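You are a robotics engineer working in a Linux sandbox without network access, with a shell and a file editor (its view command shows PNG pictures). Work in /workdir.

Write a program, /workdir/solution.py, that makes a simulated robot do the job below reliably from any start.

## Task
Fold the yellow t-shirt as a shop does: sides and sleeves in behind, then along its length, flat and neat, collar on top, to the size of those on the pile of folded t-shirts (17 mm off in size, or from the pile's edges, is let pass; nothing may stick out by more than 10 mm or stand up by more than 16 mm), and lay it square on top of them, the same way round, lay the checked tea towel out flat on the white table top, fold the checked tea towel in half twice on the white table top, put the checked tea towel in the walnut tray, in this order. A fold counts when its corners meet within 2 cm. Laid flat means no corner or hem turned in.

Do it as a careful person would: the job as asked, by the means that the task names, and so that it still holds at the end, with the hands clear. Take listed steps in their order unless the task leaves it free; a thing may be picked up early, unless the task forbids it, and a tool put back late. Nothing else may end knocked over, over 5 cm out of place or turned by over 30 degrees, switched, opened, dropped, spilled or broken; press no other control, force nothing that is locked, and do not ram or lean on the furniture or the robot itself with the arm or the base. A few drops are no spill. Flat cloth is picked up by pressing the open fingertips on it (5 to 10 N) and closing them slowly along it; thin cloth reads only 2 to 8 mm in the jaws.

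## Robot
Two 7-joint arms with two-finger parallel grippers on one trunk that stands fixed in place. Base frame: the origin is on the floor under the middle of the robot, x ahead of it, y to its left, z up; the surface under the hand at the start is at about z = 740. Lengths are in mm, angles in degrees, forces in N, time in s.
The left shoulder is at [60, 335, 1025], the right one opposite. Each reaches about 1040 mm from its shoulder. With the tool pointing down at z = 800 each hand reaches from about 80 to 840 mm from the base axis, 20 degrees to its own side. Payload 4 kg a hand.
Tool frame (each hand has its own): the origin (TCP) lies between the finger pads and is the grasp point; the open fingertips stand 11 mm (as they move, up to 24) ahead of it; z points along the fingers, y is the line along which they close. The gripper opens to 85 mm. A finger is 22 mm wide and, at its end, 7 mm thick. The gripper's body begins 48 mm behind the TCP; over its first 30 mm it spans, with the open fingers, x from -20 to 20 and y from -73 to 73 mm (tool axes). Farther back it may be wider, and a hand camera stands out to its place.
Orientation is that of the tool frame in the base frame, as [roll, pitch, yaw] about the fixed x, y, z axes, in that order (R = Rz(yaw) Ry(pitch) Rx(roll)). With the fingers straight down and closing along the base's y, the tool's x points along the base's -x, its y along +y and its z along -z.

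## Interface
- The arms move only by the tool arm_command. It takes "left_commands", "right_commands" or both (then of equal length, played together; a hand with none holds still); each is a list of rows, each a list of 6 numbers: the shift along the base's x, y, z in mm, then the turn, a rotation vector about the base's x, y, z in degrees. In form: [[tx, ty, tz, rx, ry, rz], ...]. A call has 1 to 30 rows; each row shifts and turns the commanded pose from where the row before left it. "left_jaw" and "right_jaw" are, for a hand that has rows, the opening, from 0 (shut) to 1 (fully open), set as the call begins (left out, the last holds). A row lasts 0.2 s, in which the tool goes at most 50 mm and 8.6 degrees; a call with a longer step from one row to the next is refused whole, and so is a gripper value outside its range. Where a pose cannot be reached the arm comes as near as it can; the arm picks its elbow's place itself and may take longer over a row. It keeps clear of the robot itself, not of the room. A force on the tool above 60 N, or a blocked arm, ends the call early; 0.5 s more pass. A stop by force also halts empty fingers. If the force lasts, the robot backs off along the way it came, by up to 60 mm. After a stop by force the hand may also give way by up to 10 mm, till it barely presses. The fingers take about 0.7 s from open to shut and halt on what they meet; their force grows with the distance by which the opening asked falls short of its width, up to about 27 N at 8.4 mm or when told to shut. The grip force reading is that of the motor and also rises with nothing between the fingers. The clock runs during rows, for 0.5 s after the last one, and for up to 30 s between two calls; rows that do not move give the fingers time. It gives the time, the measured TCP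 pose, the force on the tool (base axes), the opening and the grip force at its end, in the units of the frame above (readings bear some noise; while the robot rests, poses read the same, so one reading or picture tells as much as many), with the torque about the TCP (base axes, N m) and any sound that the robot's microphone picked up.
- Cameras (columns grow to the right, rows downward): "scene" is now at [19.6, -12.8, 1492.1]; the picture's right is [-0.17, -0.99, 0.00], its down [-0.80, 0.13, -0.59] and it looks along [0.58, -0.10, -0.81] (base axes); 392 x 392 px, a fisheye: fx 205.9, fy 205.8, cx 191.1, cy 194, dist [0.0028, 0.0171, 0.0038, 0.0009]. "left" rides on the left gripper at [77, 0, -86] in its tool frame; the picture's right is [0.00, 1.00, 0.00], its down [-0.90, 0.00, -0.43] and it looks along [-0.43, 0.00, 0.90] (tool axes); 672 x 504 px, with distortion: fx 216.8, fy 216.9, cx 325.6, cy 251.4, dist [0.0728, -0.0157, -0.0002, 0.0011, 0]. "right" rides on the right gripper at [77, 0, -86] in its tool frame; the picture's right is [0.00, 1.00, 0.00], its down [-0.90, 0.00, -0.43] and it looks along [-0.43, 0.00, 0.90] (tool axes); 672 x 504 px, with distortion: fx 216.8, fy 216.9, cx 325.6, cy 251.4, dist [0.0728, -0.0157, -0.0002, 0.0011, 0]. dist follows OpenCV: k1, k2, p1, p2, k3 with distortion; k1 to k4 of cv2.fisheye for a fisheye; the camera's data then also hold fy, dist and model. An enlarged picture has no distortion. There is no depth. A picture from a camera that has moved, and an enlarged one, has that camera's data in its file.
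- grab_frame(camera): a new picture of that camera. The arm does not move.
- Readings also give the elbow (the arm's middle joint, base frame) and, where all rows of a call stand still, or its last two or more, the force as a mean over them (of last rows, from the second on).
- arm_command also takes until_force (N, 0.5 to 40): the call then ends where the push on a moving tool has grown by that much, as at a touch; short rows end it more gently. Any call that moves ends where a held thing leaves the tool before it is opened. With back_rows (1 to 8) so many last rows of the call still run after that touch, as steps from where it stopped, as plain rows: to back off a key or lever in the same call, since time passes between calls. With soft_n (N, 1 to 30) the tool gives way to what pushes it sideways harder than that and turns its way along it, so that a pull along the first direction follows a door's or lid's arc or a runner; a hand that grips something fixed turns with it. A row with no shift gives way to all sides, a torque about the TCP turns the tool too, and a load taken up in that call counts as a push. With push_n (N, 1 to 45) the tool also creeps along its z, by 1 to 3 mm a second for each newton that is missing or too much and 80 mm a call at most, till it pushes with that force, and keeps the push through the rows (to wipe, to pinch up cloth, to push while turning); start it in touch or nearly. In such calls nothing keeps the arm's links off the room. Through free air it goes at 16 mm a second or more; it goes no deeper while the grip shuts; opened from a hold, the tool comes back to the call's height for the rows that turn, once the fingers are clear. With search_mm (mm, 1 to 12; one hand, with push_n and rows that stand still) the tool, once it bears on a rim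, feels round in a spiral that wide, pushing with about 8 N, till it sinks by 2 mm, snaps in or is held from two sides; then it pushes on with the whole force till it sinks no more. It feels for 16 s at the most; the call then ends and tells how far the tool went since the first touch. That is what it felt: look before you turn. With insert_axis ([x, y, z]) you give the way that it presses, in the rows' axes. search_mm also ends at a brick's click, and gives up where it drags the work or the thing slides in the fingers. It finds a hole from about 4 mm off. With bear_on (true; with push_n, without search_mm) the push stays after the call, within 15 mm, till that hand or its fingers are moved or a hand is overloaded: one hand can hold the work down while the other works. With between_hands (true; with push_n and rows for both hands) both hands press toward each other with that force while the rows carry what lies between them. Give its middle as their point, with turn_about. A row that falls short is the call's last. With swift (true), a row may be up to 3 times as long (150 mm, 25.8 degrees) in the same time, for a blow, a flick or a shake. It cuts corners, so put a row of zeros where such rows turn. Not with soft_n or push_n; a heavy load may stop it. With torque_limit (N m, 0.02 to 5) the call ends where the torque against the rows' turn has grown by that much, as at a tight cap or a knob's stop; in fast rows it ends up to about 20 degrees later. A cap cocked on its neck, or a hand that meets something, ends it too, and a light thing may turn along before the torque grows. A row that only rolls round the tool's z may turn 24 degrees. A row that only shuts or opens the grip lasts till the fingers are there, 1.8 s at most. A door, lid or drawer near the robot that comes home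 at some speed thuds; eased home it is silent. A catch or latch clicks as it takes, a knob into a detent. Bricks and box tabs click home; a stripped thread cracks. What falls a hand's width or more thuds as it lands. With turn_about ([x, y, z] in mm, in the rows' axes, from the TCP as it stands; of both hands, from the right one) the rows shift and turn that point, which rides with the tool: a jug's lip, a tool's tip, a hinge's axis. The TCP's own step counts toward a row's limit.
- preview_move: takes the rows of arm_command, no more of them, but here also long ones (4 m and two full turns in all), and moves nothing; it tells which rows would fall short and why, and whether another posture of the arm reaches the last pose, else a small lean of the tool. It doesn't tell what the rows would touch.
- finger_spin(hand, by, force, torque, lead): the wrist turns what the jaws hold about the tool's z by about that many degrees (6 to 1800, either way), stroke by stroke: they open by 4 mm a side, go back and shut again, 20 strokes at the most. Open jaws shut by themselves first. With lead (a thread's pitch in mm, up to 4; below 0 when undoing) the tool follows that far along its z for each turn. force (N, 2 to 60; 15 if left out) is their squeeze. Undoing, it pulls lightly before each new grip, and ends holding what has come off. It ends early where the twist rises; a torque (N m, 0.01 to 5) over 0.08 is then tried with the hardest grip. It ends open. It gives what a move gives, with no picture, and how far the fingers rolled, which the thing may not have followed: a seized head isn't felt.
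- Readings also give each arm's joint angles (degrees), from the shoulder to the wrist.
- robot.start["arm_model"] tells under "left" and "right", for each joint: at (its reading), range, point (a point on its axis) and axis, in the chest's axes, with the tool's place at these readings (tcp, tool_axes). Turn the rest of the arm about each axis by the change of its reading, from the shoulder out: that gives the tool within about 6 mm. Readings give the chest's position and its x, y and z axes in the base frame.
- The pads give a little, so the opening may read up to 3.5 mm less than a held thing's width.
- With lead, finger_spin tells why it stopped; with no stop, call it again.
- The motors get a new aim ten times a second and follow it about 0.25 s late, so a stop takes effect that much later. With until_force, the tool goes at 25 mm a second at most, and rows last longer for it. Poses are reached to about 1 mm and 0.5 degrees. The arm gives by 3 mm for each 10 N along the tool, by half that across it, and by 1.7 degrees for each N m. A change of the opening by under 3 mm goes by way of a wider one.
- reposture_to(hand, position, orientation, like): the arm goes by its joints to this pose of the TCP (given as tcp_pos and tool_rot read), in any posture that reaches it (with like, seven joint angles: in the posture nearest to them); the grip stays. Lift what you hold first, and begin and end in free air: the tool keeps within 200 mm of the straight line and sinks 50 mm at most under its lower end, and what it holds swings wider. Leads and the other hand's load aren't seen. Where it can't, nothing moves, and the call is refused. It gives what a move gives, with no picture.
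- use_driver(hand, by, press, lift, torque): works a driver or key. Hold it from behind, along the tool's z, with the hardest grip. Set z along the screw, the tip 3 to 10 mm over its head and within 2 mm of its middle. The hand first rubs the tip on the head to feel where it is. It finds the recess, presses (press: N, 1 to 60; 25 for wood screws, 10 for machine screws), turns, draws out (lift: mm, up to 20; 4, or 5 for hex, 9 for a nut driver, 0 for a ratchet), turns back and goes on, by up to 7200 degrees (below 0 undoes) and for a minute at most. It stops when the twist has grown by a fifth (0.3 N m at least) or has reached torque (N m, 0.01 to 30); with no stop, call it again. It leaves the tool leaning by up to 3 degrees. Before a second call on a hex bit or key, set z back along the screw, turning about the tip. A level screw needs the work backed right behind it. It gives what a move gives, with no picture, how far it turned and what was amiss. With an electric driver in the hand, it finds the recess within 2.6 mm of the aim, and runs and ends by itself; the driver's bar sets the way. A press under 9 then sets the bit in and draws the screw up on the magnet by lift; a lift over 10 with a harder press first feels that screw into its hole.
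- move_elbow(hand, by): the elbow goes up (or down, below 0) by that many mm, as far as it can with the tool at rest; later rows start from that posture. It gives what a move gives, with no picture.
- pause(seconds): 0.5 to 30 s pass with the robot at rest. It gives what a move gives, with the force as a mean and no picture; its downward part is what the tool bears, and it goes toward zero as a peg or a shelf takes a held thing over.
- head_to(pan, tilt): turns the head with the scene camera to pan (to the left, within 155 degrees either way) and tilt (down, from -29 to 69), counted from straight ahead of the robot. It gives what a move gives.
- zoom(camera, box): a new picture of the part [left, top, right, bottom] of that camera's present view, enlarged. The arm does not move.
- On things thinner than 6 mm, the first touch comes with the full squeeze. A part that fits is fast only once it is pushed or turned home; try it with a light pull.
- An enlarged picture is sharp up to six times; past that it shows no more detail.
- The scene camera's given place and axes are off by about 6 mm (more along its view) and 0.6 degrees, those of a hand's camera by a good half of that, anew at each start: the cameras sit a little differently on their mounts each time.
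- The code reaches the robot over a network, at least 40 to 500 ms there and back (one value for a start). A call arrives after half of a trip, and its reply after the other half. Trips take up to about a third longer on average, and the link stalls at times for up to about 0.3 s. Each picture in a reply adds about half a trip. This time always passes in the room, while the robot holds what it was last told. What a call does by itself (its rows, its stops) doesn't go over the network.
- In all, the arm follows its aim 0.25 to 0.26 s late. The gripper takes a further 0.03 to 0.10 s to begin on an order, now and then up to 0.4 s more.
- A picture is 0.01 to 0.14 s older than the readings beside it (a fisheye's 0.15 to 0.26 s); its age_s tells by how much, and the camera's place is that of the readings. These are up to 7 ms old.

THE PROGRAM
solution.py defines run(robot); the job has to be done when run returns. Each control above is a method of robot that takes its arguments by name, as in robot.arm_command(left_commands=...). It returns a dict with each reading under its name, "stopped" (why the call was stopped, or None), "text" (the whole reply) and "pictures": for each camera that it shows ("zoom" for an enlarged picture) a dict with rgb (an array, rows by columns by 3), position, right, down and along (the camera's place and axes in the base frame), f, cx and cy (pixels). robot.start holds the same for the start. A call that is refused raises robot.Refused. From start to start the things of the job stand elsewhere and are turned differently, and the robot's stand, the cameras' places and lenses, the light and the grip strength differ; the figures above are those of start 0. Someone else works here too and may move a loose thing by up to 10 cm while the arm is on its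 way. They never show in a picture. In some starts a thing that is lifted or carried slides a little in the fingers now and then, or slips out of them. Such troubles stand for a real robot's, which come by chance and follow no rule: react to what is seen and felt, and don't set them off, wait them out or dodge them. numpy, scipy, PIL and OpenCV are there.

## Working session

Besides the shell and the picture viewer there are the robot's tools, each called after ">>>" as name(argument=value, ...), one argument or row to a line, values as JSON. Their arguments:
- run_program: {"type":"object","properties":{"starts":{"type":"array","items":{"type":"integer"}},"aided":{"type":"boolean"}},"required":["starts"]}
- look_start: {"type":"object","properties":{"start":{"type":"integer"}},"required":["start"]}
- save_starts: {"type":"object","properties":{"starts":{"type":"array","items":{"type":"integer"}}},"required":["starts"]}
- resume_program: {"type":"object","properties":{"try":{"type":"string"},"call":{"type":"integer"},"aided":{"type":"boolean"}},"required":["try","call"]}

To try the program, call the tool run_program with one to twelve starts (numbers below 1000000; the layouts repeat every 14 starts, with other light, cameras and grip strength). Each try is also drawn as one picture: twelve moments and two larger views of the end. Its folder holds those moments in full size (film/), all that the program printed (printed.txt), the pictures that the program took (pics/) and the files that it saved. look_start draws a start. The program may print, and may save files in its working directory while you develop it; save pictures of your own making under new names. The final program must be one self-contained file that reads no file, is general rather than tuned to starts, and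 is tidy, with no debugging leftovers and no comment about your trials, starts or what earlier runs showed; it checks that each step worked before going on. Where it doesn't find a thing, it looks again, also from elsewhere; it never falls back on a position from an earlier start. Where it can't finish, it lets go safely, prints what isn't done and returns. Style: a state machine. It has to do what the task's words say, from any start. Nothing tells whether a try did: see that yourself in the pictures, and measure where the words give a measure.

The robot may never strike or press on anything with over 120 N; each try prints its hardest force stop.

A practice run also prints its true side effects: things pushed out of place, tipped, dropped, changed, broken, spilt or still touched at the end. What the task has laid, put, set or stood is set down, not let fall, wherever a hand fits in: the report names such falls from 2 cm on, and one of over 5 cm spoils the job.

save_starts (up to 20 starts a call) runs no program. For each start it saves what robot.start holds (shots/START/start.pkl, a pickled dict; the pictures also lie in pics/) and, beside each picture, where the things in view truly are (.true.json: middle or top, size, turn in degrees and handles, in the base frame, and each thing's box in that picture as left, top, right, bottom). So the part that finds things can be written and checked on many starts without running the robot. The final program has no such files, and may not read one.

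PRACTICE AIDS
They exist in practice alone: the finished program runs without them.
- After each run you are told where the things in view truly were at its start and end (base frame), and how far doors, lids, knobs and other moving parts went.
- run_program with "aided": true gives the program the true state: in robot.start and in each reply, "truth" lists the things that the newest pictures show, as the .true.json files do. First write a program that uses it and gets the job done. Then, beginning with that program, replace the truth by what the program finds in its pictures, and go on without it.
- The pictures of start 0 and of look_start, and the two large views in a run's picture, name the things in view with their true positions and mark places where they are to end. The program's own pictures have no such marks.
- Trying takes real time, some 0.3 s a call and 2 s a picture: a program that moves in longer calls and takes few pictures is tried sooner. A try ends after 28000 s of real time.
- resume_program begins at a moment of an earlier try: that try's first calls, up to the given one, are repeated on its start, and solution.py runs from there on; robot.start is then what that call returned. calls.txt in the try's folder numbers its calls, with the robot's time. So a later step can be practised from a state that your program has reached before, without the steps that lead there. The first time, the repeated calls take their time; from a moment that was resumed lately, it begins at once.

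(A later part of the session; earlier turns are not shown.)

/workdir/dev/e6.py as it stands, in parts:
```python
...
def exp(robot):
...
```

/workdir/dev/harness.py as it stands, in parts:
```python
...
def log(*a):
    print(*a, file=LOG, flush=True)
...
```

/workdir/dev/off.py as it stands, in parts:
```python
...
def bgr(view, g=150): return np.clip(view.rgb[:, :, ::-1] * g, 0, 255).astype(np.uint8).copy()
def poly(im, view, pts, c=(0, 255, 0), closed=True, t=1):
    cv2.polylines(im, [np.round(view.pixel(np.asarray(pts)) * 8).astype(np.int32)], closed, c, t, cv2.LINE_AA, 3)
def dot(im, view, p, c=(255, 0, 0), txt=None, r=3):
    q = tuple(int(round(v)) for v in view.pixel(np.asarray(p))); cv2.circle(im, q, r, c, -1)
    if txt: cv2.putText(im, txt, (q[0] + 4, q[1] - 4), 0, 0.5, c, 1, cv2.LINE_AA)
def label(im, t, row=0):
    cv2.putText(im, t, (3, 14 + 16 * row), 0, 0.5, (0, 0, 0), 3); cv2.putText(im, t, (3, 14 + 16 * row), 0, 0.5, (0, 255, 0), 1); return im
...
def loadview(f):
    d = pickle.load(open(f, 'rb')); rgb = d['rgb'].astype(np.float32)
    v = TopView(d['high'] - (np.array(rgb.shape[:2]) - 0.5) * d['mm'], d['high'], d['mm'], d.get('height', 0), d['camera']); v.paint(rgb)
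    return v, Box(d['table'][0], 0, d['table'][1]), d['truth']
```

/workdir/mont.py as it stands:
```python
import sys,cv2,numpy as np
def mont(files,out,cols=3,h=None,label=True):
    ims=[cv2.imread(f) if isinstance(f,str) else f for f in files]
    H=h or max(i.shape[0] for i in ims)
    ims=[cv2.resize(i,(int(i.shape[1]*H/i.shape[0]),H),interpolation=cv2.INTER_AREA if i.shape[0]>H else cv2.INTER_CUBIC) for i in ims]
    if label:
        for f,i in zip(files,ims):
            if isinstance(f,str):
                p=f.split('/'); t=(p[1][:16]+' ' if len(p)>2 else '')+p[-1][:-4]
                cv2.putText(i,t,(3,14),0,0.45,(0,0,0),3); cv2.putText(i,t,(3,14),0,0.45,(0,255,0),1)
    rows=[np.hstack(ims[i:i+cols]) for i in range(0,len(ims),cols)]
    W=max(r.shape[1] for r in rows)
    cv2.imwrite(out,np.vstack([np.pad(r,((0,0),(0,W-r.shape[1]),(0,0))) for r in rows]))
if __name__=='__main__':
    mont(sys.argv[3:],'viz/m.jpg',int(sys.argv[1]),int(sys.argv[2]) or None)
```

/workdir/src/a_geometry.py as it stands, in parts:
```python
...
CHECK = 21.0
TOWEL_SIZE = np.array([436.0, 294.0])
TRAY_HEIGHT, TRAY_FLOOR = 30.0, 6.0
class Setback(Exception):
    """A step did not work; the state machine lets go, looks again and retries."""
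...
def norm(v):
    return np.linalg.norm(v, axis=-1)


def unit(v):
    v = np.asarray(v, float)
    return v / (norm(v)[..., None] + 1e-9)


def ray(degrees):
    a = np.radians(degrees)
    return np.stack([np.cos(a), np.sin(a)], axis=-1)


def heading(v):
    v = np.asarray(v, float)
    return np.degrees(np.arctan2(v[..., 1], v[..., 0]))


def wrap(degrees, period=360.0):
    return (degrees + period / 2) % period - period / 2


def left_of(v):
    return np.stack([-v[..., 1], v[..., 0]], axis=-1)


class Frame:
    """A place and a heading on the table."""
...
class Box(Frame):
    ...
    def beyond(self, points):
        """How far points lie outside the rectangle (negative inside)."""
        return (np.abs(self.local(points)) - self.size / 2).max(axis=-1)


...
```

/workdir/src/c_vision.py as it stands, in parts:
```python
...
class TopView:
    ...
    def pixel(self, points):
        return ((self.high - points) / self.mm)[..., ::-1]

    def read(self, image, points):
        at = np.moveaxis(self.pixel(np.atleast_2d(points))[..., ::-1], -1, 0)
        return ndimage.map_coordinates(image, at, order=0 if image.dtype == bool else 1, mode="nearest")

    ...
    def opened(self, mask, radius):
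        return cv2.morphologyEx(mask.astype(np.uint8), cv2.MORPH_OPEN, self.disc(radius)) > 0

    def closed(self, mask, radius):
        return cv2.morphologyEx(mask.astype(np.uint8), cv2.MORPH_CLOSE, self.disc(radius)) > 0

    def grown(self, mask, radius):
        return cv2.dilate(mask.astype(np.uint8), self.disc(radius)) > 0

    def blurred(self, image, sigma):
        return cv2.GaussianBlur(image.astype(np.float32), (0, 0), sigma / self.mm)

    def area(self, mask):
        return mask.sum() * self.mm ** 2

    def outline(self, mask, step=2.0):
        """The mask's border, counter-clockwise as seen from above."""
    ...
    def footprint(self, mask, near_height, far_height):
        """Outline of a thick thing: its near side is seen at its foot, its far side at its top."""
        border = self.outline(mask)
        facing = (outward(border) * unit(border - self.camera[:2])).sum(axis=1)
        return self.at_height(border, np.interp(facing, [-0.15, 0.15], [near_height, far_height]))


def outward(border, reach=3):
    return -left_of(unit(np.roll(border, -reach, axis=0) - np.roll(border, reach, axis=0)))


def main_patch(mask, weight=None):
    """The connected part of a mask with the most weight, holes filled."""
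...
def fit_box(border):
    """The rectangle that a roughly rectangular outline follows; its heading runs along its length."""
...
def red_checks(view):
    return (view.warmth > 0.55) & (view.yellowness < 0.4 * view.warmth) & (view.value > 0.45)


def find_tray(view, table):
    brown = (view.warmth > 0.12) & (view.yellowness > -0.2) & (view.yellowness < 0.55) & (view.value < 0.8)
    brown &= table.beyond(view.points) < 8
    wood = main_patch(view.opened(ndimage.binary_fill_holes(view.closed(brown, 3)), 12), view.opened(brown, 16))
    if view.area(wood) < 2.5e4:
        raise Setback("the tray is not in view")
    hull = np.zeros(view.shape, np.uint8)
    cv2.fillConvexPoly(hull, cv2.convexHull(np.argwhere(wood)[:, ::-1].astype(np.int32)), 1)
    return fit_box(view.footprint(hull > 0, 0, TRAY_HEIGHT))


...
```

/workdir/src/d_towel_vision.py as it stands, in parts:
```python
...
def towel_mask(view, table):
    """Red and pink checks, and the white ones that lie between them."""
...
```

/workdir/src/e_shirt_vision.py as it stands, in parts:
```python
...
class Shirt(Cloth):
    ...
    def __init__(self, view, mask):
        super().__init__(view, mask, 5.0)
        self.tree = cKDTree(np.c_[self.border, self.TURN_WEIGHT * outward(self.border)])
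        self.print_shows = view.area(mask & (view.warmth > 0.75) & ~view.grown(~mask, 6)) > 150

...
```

View /workdir/viz/m.jpg

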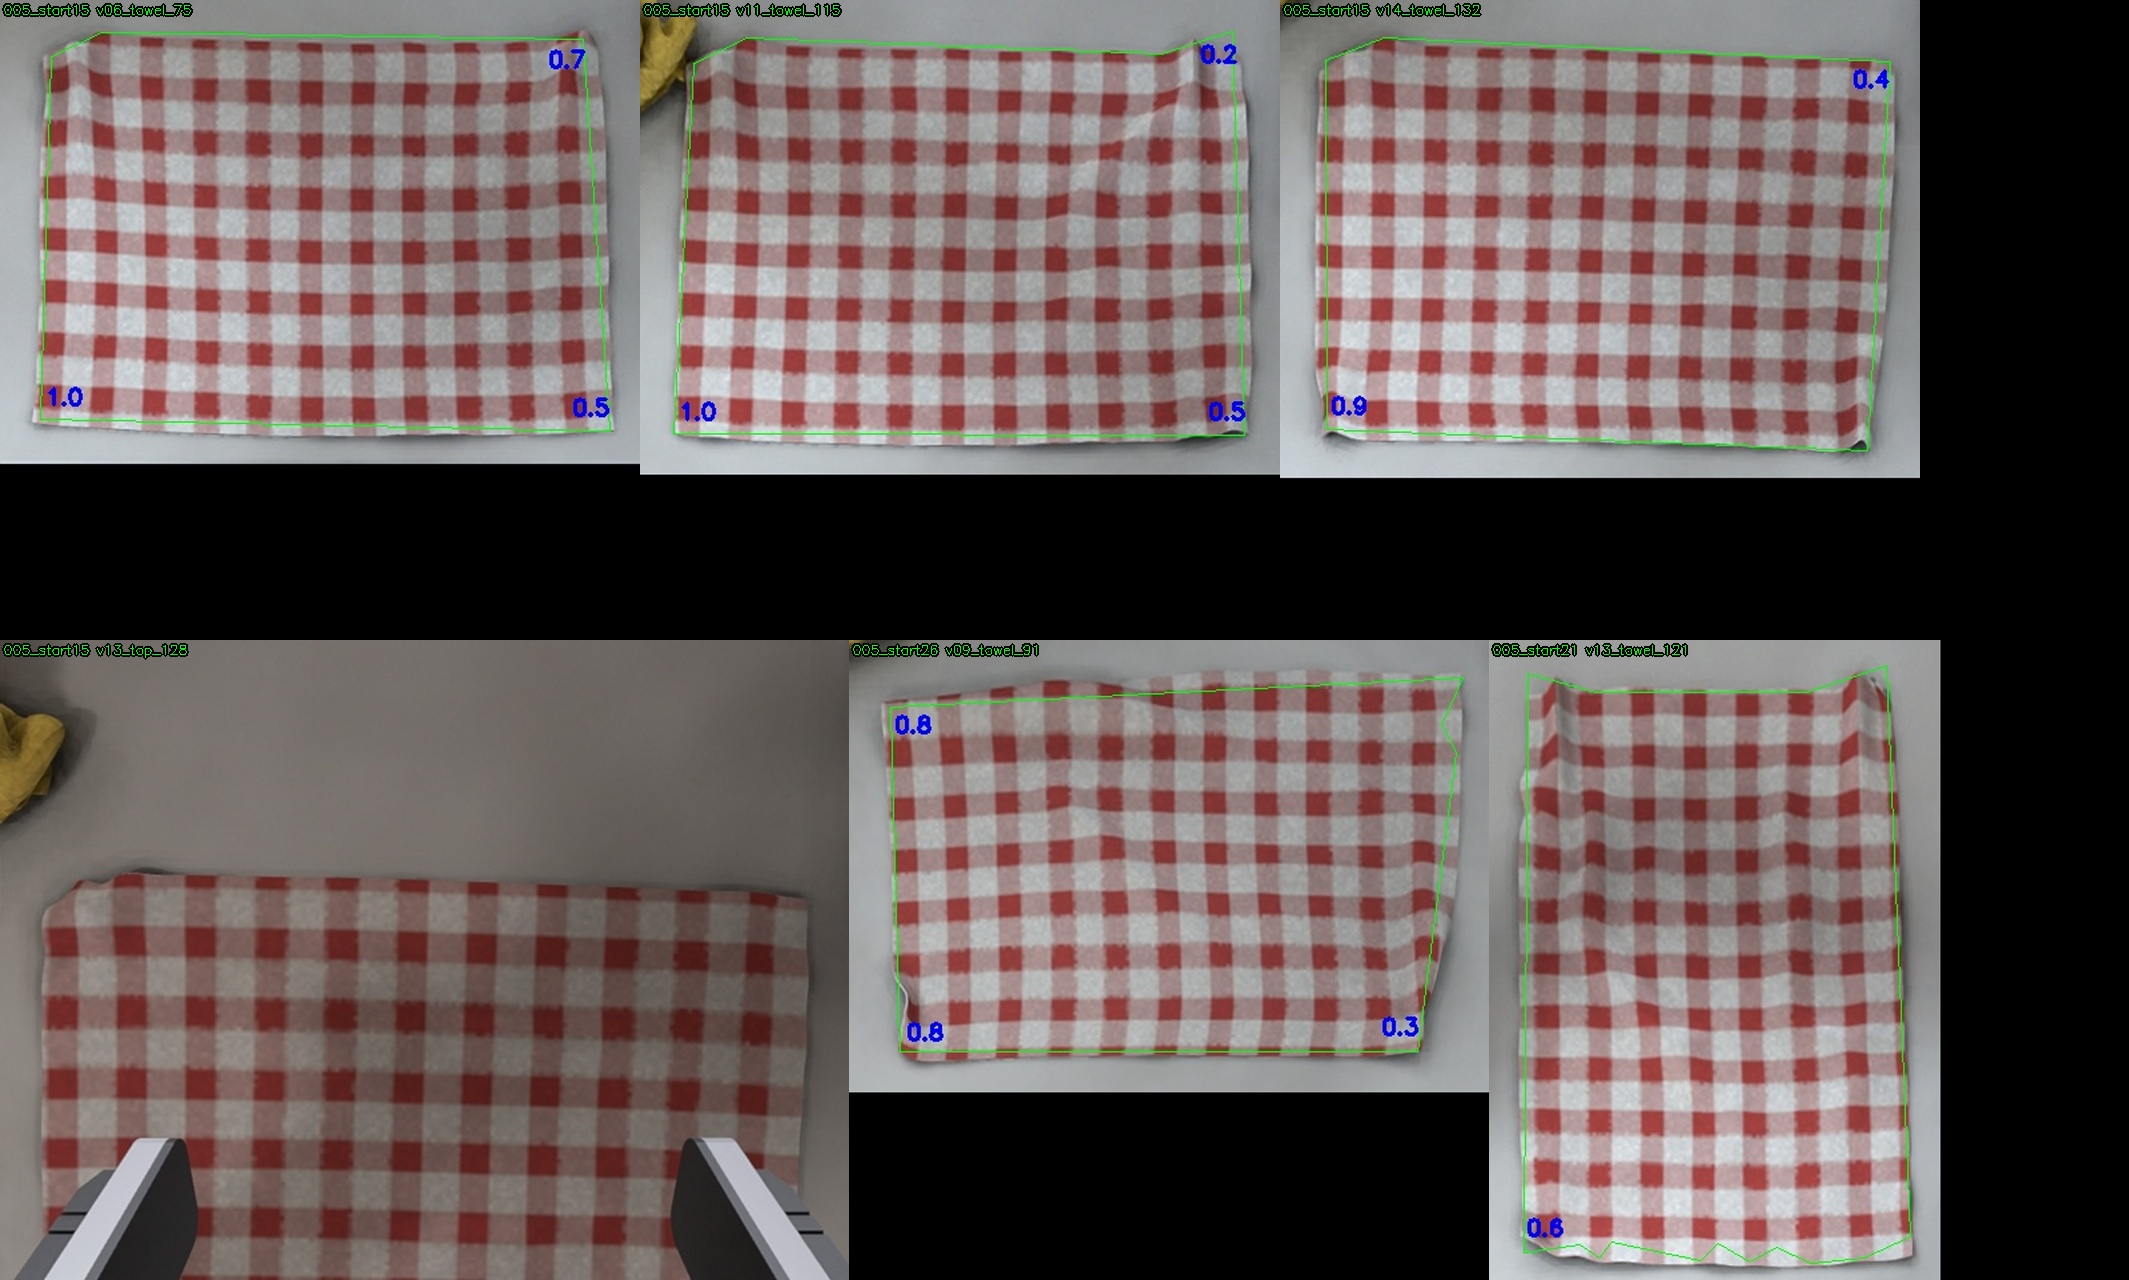

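```bash
cd /workdir
cat > dev/t5.py <<'E'
exec(open('/workdir/dev/off.py').read())
fs = ['runs/005_start15/v06_towel.pkl','runs/005_start21/v13_towel.pkl','runs/005_start25/v08_towel.pkl','runs/005_start17/v04_towel.pkl']
ims=[]
for f in fs:
    v,T,tr = loadview(f); m = towel_mask(v,T)
    a = bgr(v,190); poly(a,v,v.outline(m))
    for c in tr['own_corners']: dot(a,v,c[:2],r=2)
    w = cv2.applyColorMap(np.clip(v.warmth*800+40,0,255).astype(np.uint8), cv2.COLORMAP_JET)
    r = cv2.cvtColor(np.clip((v.rgb[...,0]-1)*350+128,0,255).astype(np.uint8), cv2.COLOR_GRAY2BGR)
    ims += [a,w,r]
mont(ims,'viz/m.jpg',6,420,False)
E
python3 dev/t5.py
```

```text
(no output)
```

View /workdir/viz/m.jpg

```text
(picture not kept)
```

```bash
cd /workdir && cat > dev/t6.py <<'E'
exec(open('/workdir/dev/off.py').read())
def snapped(view, mask):
    border = view.outline(view.closed(mask, 6), 1.5)
    normals = unit(ndimage.gaussian_filter1d(outward(border), 4, axis=0, mode="wrap"))
    offsets = np.arange(-3, 15, 0.5)
    def across(image, shift):
        return view.read(image, border[:, None] + (offsets + shift)[:, None] * normals[:, None])
    red = np.log(view.blurred(view.rgb[..., 0], 0.7) + 0.05)
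    score = np.clip(across(red, -1.5) - across(red, 1.5), 0, 0.25) - 0.002 * abs(offsets)
    score -= np.clip(across(view.warmth, 3) - 0.1, 0, 0.2)
    bend = 0.03 * abs(offsets - offsets[:, None])
    totals = [score[0]]
    for row in score[1:]:
        totals.append(row + (totals[-1] - bend).max(axis=1))
    chosen = [totals[-1].argmax()]
    for total in totals[-2::-1]:
        chosen.append((total - bend[chosen[-1]]).argmax())
    return border + offsets[chosen[::-1], None] * normals
fs = sorted(glob.glob('runs/005_start*/v*_towel.pkl'))
rng = np.random.default_rng(1); ims=[]
for f in rng.permutation(fs)[:12]:
    v,T,tr = loadview(f); m = towel_mask(v,T)
    a = bgr(v,170); poly(a,v,snapped(v,m))
    for c in tr['own_corners']: dot(a,v,c[:2],r=2)
    ims.append(a)
mont(ims,'viz/m.jpg',4,330,False)
E
python3 dev/t6.py
```

```text
(no output)
```

View /workdir/viz/m.jpg

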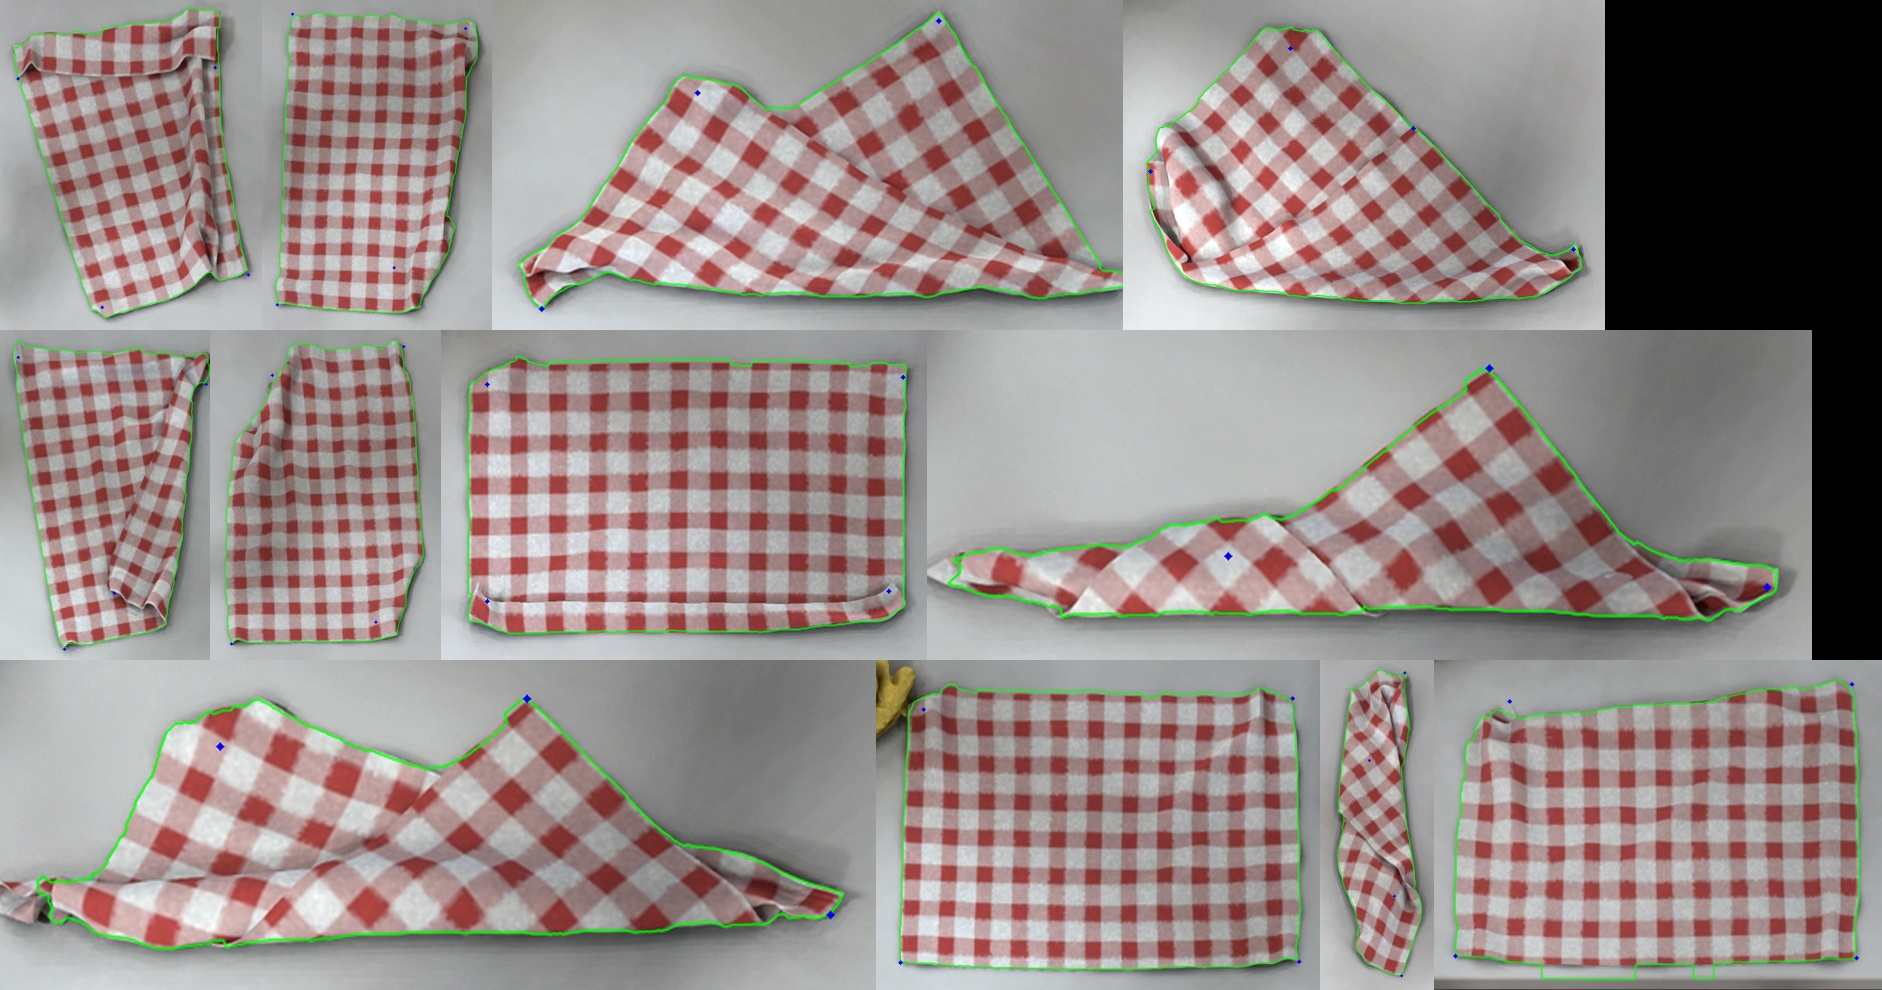

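```bash
cd /workdir && cp -r src src_009 && cat > src/d_towel_vision.py <<'E'
# ---------------------------------------------------------------- reading the towel

def towel_mask(view, table):
    """Red and pink checks, and the white ones that lie between them."""
    red = view.opened(red_checks(view) & (table.beyond(view.points) < 60), 1.5)
    tinted = (view.warmth > 0.14) & (view.yellowness < 0.55 * view.warmth)
    tinted &= view.grown(red, 1.3 * CHECK) & (view.value > 0.45) | view.grown(red, 3 * CHECK) & (view.value > 0.75)
    half = round(0.68 * CHECK / view.mm)
    padded = np.pad(view.opened(tinted, 1).astype(np.uint8), half + 1)
    bridged = padded.copy()
    for angle in range(0, 180, 10):
        line = np.zeros((2 * half + 1, 2 * half + 1), np.uint8)
        end = np.round(half * ray(angle)).astype(int)
        cv2.line(line, (half - end).tolist(), (half + end).tolist(), 1)
        bridged |= cv2.morphologyEx(padded, cv2.MORPH_CLOSE, line | line[::-1, ::-1])
    return main_patch(bridged[half + 1:-half - 1, half + 1:-half - 1] > 0, red)


def with_white_hems(view, mask, table):
    """The mask, grown to the smoothest line along which the brightness steps down to the table."""
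    border = view.outline(view.closed(mask, 6), 1.5)
    normals = unit(ndimage.gaussian_filter1d(outward(border), 4, axis=0, mode="wrap"))
    offsets = np.arange(-3, 15, 0.5)

    def across(shift):
        return border[:, None] + (offsets + shift)[:, None] * normals[:, None]

    red = np.log(view.blurred(view.rgb[..., 0], 0.7) + 0.05)
    step = np.clip(view.read(red, across(-1.5)) - view.read(red, across(1.5)), 0, 0.25)
    score = step * (table.beyond(across(5)) < 0) - 0.002 * abs(offsets)
    score -= np.clip(view.read(view.warmth, across(3)) - 0.1, 0, 0.2)
    bend = 0.03 * abs(offsets - offsets[:, None])
    totals = [score[0]]
    for row in score[1:]:
        totals.append(row + (totals[-1] - bend).max(axis=1))
    chosen = [totals[-1].argmax()]
    for total in totals[-2::-1]:
        chosen.append((total - bend[chosen[-1]]).argmax())
    return view.filled(border + (offsets[chosen[::-1], None] - view.mm) * normals)


class Cloth:
    """A cloth as it is seen lying on the table."""

    STEP = 2.0

    def __init__(self, view, mask, near_height=1.0, far_height=2.0):
        self.view, self.mask = view, mask
        self.border = view.footprint(mask, near_height, far_height)
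        self.area = cv2.contourArea(self.border.astype(np.float32))
        self.centre = view.points[mask].mean(axis=0)

    def extreme(self, direction):
        return self.border[(self.border @ direction).argmax()]

    def closest(self, point):
        return self.border[norm(self.border - point).argmin()]

    def inward(self, point, radius=45.0):
        """Direction from a point of the outline into the cloth."""
        cloth = self.view.points[self.mask]
        near = cloth[norm(cloth - point) < radius]
        return unit((near.mean(axis=0) if len(near) else self.centre) - point)

    def tip_grip(self, tip, depth):
        """(point, yaw) for a pinch across a tip of the outline."""
        inward = self.inward(tip)
        return tip + depth * inward, heading(inward)

    def crossing(self, frame, aside):
        """Where the cloth begins and ends on a line that runs along a frame's heading."""
        local = frame.local(self.border)
        along = local[abs(local[:, 1] - aside) < 6, 0]
        if not len(along):
            raise Setback("the cloth is not where it is to be folded")
        return along.min(), along.max()


class Towel(Cloth):
    """Its hems run with the checks, so they can be told from most folds."""

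    def __init__(self, view, mask, table, thickness=2.0):
        super().__init__(view, with_white_hems(view, mask, table), thickness / 3, thickness)
        down, right = np.gradient(view.blurred(np.sqrt(np.clip(view.warmth, 0.02, 1)), 1.5))
        slope = (down + 1j * right) * ~view.grown(~self.mask, 4)
        weave = slope ** 4 / (abs(slope) ** 2 + 1e-12)
        self.weave = [view.blurred(part, 3) for part in (weave.real, weave.imag, abs(weave))]
        self.box = fit_box(self.border)
        self.corners = np.array([self.extreme(ray(self.box.angle + a)) for a in (45, 135, 225, 315)])

    def along(self, index, mm):
        """The point that far along the outline from one of its points."""
        return self.border[(index + np.round(np.divide(mm, self.STEP)).astype(int)) % len(self.border)]

    def tips(self):
        """Indices of the points at which the outline turns sharply."""
        index = np.arange(len(self.border))
        turn = sum(wrap(heading(self.along(index, mm) - self.border) - heading(self.border - self.along(index, -mm)))
                   for mm in (16, 32, 48)) / 3
        return index[(turn == ndimage.maximum_filter1d(turn, 41, mode="wrap")) & (turn > 28)]

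    def with_checks(self, start, end):
        """1 where the checks just inside a stretch of the outline run along it, 0 where they run askew."""
        strip = np.linspace(start, end, 40)[:, None] + np.arange(4, 30, 3)[:, None] * left_of(unit(end - start))
        real, imaginary, total = (self.view.read(part, strip).sum() for part in self.weave)
        askew = wrap(heading([real, imaginary]) / 4 - heading(end - start), 90)
        return np.exp(-(askew / 12) ** 2) * min(1.0, np.hypot(real, imaginary) / (0.14 * total + 1e-9))

    def corner_likeness(self, tip):
        a, b, c, d = self.along(tip, [-70, -14, 14, 70])
        square = np.exp(-((wrap(heading(d - c) - heading(b - a)) - 90) / 28) ** 2)
        return square * min(self.with_checks(a, b), self.with_checks(c, d))

    def hem_likeness(self, first, last):
        """From 0 to 1, how much the outline from one tip to another is straight and runs with the checks."""
        start, end = self.border[[first, last]]
        between = np.roll(self.border, -first, axis=0)[:(last - first) % len(self.border) + 1]
        bulge = -Frame(start, heading(end - start)).local(between)[:, 1]
        thirds = between[np.linspace(0, len(between) - 1, 4).astype(int)]
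        checks = np.mean([self.with_checks(*part) for part in itertools.pairwise(thirds)])
        return checks * np.exp(-(bulge.max() / 32) ** 2 - (bulge.min() / 55) ** 2)

    def corner_losses(self):
        """How far the cloth falls short of each point at which two of its sides would meet."""
        local = self.box.local(self.border)
        lines = {}
        for axis, sign in itertools.product((0, 1), (1, -1)):
            side = local[(sign * local[:, axis] > 0) & (abs(local[:, 1 - axis]) < 0.33 * self.box.size[1 - axis])]
            lines[axis, sign] = np.polyfit(side[:, 1 - axis], side[:, axis], 1)
        losses = []
        for a, b in ((1, 1), (-1, 1), (-1, -1), (1, -1)):
            meet = np.linalg.solve([[1, -lines[0, a][0]], [-lines[1, b][0], 1]], [lines[0, a][1], lines[1, b][1]])
            losses.append(((meet - local) @ unit([a, b])).min())
        return np.array(losses)


E
python3 - <<'E'
import re
p='/workdir/src/c_vision.py'; s=open(p).read()
s=s.replace('''    def area(self, mask):''','''    def filled(self, polygon):
        corners = np.round(self.pixel(polygon) * 8).astype(np.int32)
        return cv2.fillPoly(np.zeros(self.shape, np.uint8), [corners], 1, shift=3) > 0

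    def area(self, mask):''')
s=s.replace('''    hull = np.zeros(view.shape, np.uint8)
    cv2.fillConvexPoly(hull, cv2.convexHull(np.argwhere(wood)[:, ::-1].astype(np.int32)), 1)
    return fit_box(view.footprint(hull > 0, 0, TRAY_HEIGHT))''','''    hull = cv2.convexHull(view.points[wood].astype(np.float32))[:, 0]
    return fit_box(view.footprint(view.filled(hull), 0, TRAY_HEIGHT))''')
open(p,'w').write(s)
p='/workdir/src/e_shirt_vision.py'; s=open(p).read()
s=s.replace("super().__init__(view, mask, 5.0)","super().__init__(view, mask, 1.0, 5.0)")
open(p,'w').write(s)
E
cat > dev/t7.py <<'E'
exec(open('/workdir/dev/off.py').read())
def ranked(t):
    tips = t.tips(); q = {i: t.corner_likeness(i) for i in tips}; out=[]
    for i,j in itertools.permutations(tips,2):
        L = norm(t.border[i]-t.border[j])
        if 190<L<455:
            whole = np.exp(-(np.min(abs(L+8-TOWEL_SIZE))/28)**2)
            out.append((t.hem_likeness(i,j)*(0.2+q[i]+q[j]+0.7*whole), i, j))
    return q, sorted(out)[::-1]
fs = sorted(glob.glob('runs/005_start*/v*_towel.pkl')); ims=[]
for f in fs:
    v,T,tr = loadview(f); t = Towel(v,towel_mask(v,T),T); q,r = ranked(t)
    if t.area>0.93*TOWEL_SIZE.prod():
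        C=np.array(tr['own_corners'])[:,:2]
        print(f[5:21], round(t.area/TOWEL_SIZE.prod(),3), tr['lies_open'], t.box.size, 'loss', t.corner_losses(), 'true', np.array([norm(C-c).min() for c in t.box.corners()])); continue
    a = bgr(v,170); poly(a,v,t.border)
    for c in tr['own_corners']: dot(a,v,c[:2],r=6)
    for i in q: dot(a,v,t.border[i],(0,0,0),'%.1f'%q[i])
    if r and r[0][0]>0.3: poly(a,v,t.border[list(r[0][1:])],(0,255,255),t=4); 
    a = np.pad(a,((0,max(0,520-a.shape[0])),(0,max(0,600-a.shape[1])),(0,0)))[:520,:600].copy(); a=cv2.resize(a,(240,208),interpolation=cv2.INTER_AREA)
    label(a,'%.2f'%(r[0][0] if r else 0)); ims.append(a)
mont(ims,'viz/m.jpg',9,None,False); print(len(ims))
E
python3 dev/t7.py; grep -h "^FIT" runs/009*/log.txt
```

```text
005_start15/v06_ 0.965 0.98 [423.7 293.3] loss [ 3.5  4.5  3.  12.4] true [ 7.8  9.3 12.6 27.1]
005_start15/v07_ 0.957 0.97 [424.9 290.9] loss [ 6.  13.1  3.5 10.1] true [ 6.4  2.2  5.5 25.5]
005_start15/v11_ 0.965 0.97 [424.1 294.2] loss [ 8.7 10.1  7.2 13.5] true [ 5.1  9.4  6.2 25.8]
005_start15/v14_ 0.973 0.99 [428.9 294.3] loss [10.7  8.4  9.1 18.2] true [ 7.3  8.9  5.4 24.8]
005_start15/v16_ 0.946 0.95 [427.5 293.5] loss [ 3.2 20.6 17.8 17.9] true [ 4.9 83.8  7.1 25.4]
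005_start21/v13_ 0.952 0.96 [429.7 286.2] loss [11.4 14.   8.6  6.5] true [ 5.9 16.5  6.6 16.5]
005_start25/v27_ 0.933 0.95 [416.1 289.2] loss [ 7.5 15.6 12.4  2.5] true [ 2.7 20.2 19.5  1.4]
005_start25/v29_ 0.958 0.97 [428.5 287.9] loss [14.2  9.   2.9  3.5] true [8.9 4.7 1.2 2.1]
005_start26/v19_ 0.93 0.95 [422.3 284.3] loss [12.8  3.3 12.8  1.4] true [13.1  8.4  5.8 11.6]
69
FIT [957, 4] 178 [0.0, 0.1, 0.33, 0.97, 0.9] True
FIT [808, -28] 177 [0.56, 0.84, 0.89, 0.18, 0.25] True
FIT [956, 23] -172 [0.0, 0.0, 0.03, 0.92, 0.8] True
FIT [797, -22] 177 [0.62, 0.82, 0.95, 0.27, 0.44] True
FIT [955, -55] 180 [0.0, 0.04, 0.42, 0.91, 0.95] True
FIT [808, -57] -180 [0.77, 0.86, 0.97, 0.54, 0.38] True
FIT [958, 199] -173 [0.0, 0.0, 0.17, 0.66, 0.47] True
FIT [801, 169] 179 [0.44, 0.76, 0.93, 0.69, 0.61] True
FIT [956, 113] 177 [0.0, 0.02, 0.36, 0.95, 0.92] True
FIT [811, 119] 179 [0.67, 0.93, 0.97, 0.84, 0.77] True
FIT [959, 0] -177 [0.0, 0.06, 0.26, 0.81, 0.87] True
FIT [814, -11] 179 [0.75, 0.94, 0.89, 0.67, 0.68] True
FIT [946, -53] 179 [0.0, 0.08, 0.4, 0.94, 0.94] True
FIT [806, -72] 178 [0.62, 0.89, 0.98, 0.69, 0.7] True
FIT [958, 35] -173 [0.0, 0.01, 0.22, 0.93, 0.95] True
FIT [812, -9] 177 [0.53, 0.76, 0.83, 0.77, 0.65] True
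FIT [954, 23] -174 [0.0, 0.03, 0.79, 0.92, 0.93] True
FIT [800, -30] 177 [0.66, 0.95, 0.97, 0.43, 0.63] True
FIT [945, 120] -177 [0.0, 0.15, 0.5, 0.88, 0.82] True
FIT [814, 104] 179 [0.46, 0.43, 0.85, 0.67, 0.76] True
FIT [952, -17] 174 [0.0, 0.07, 0.18, 0.98, 0.94] True
FIT [818, -4] -180 [0.72, 0.93, 0.87, 0.86, 0.85] True
FIT [954, 61] -180 [0.0, 0.04, 0.36, 0.96, 0.93] True
FIT [808, 58] -180 [0.65, 0.9, 0.98, 0.63, 0.59] True
```

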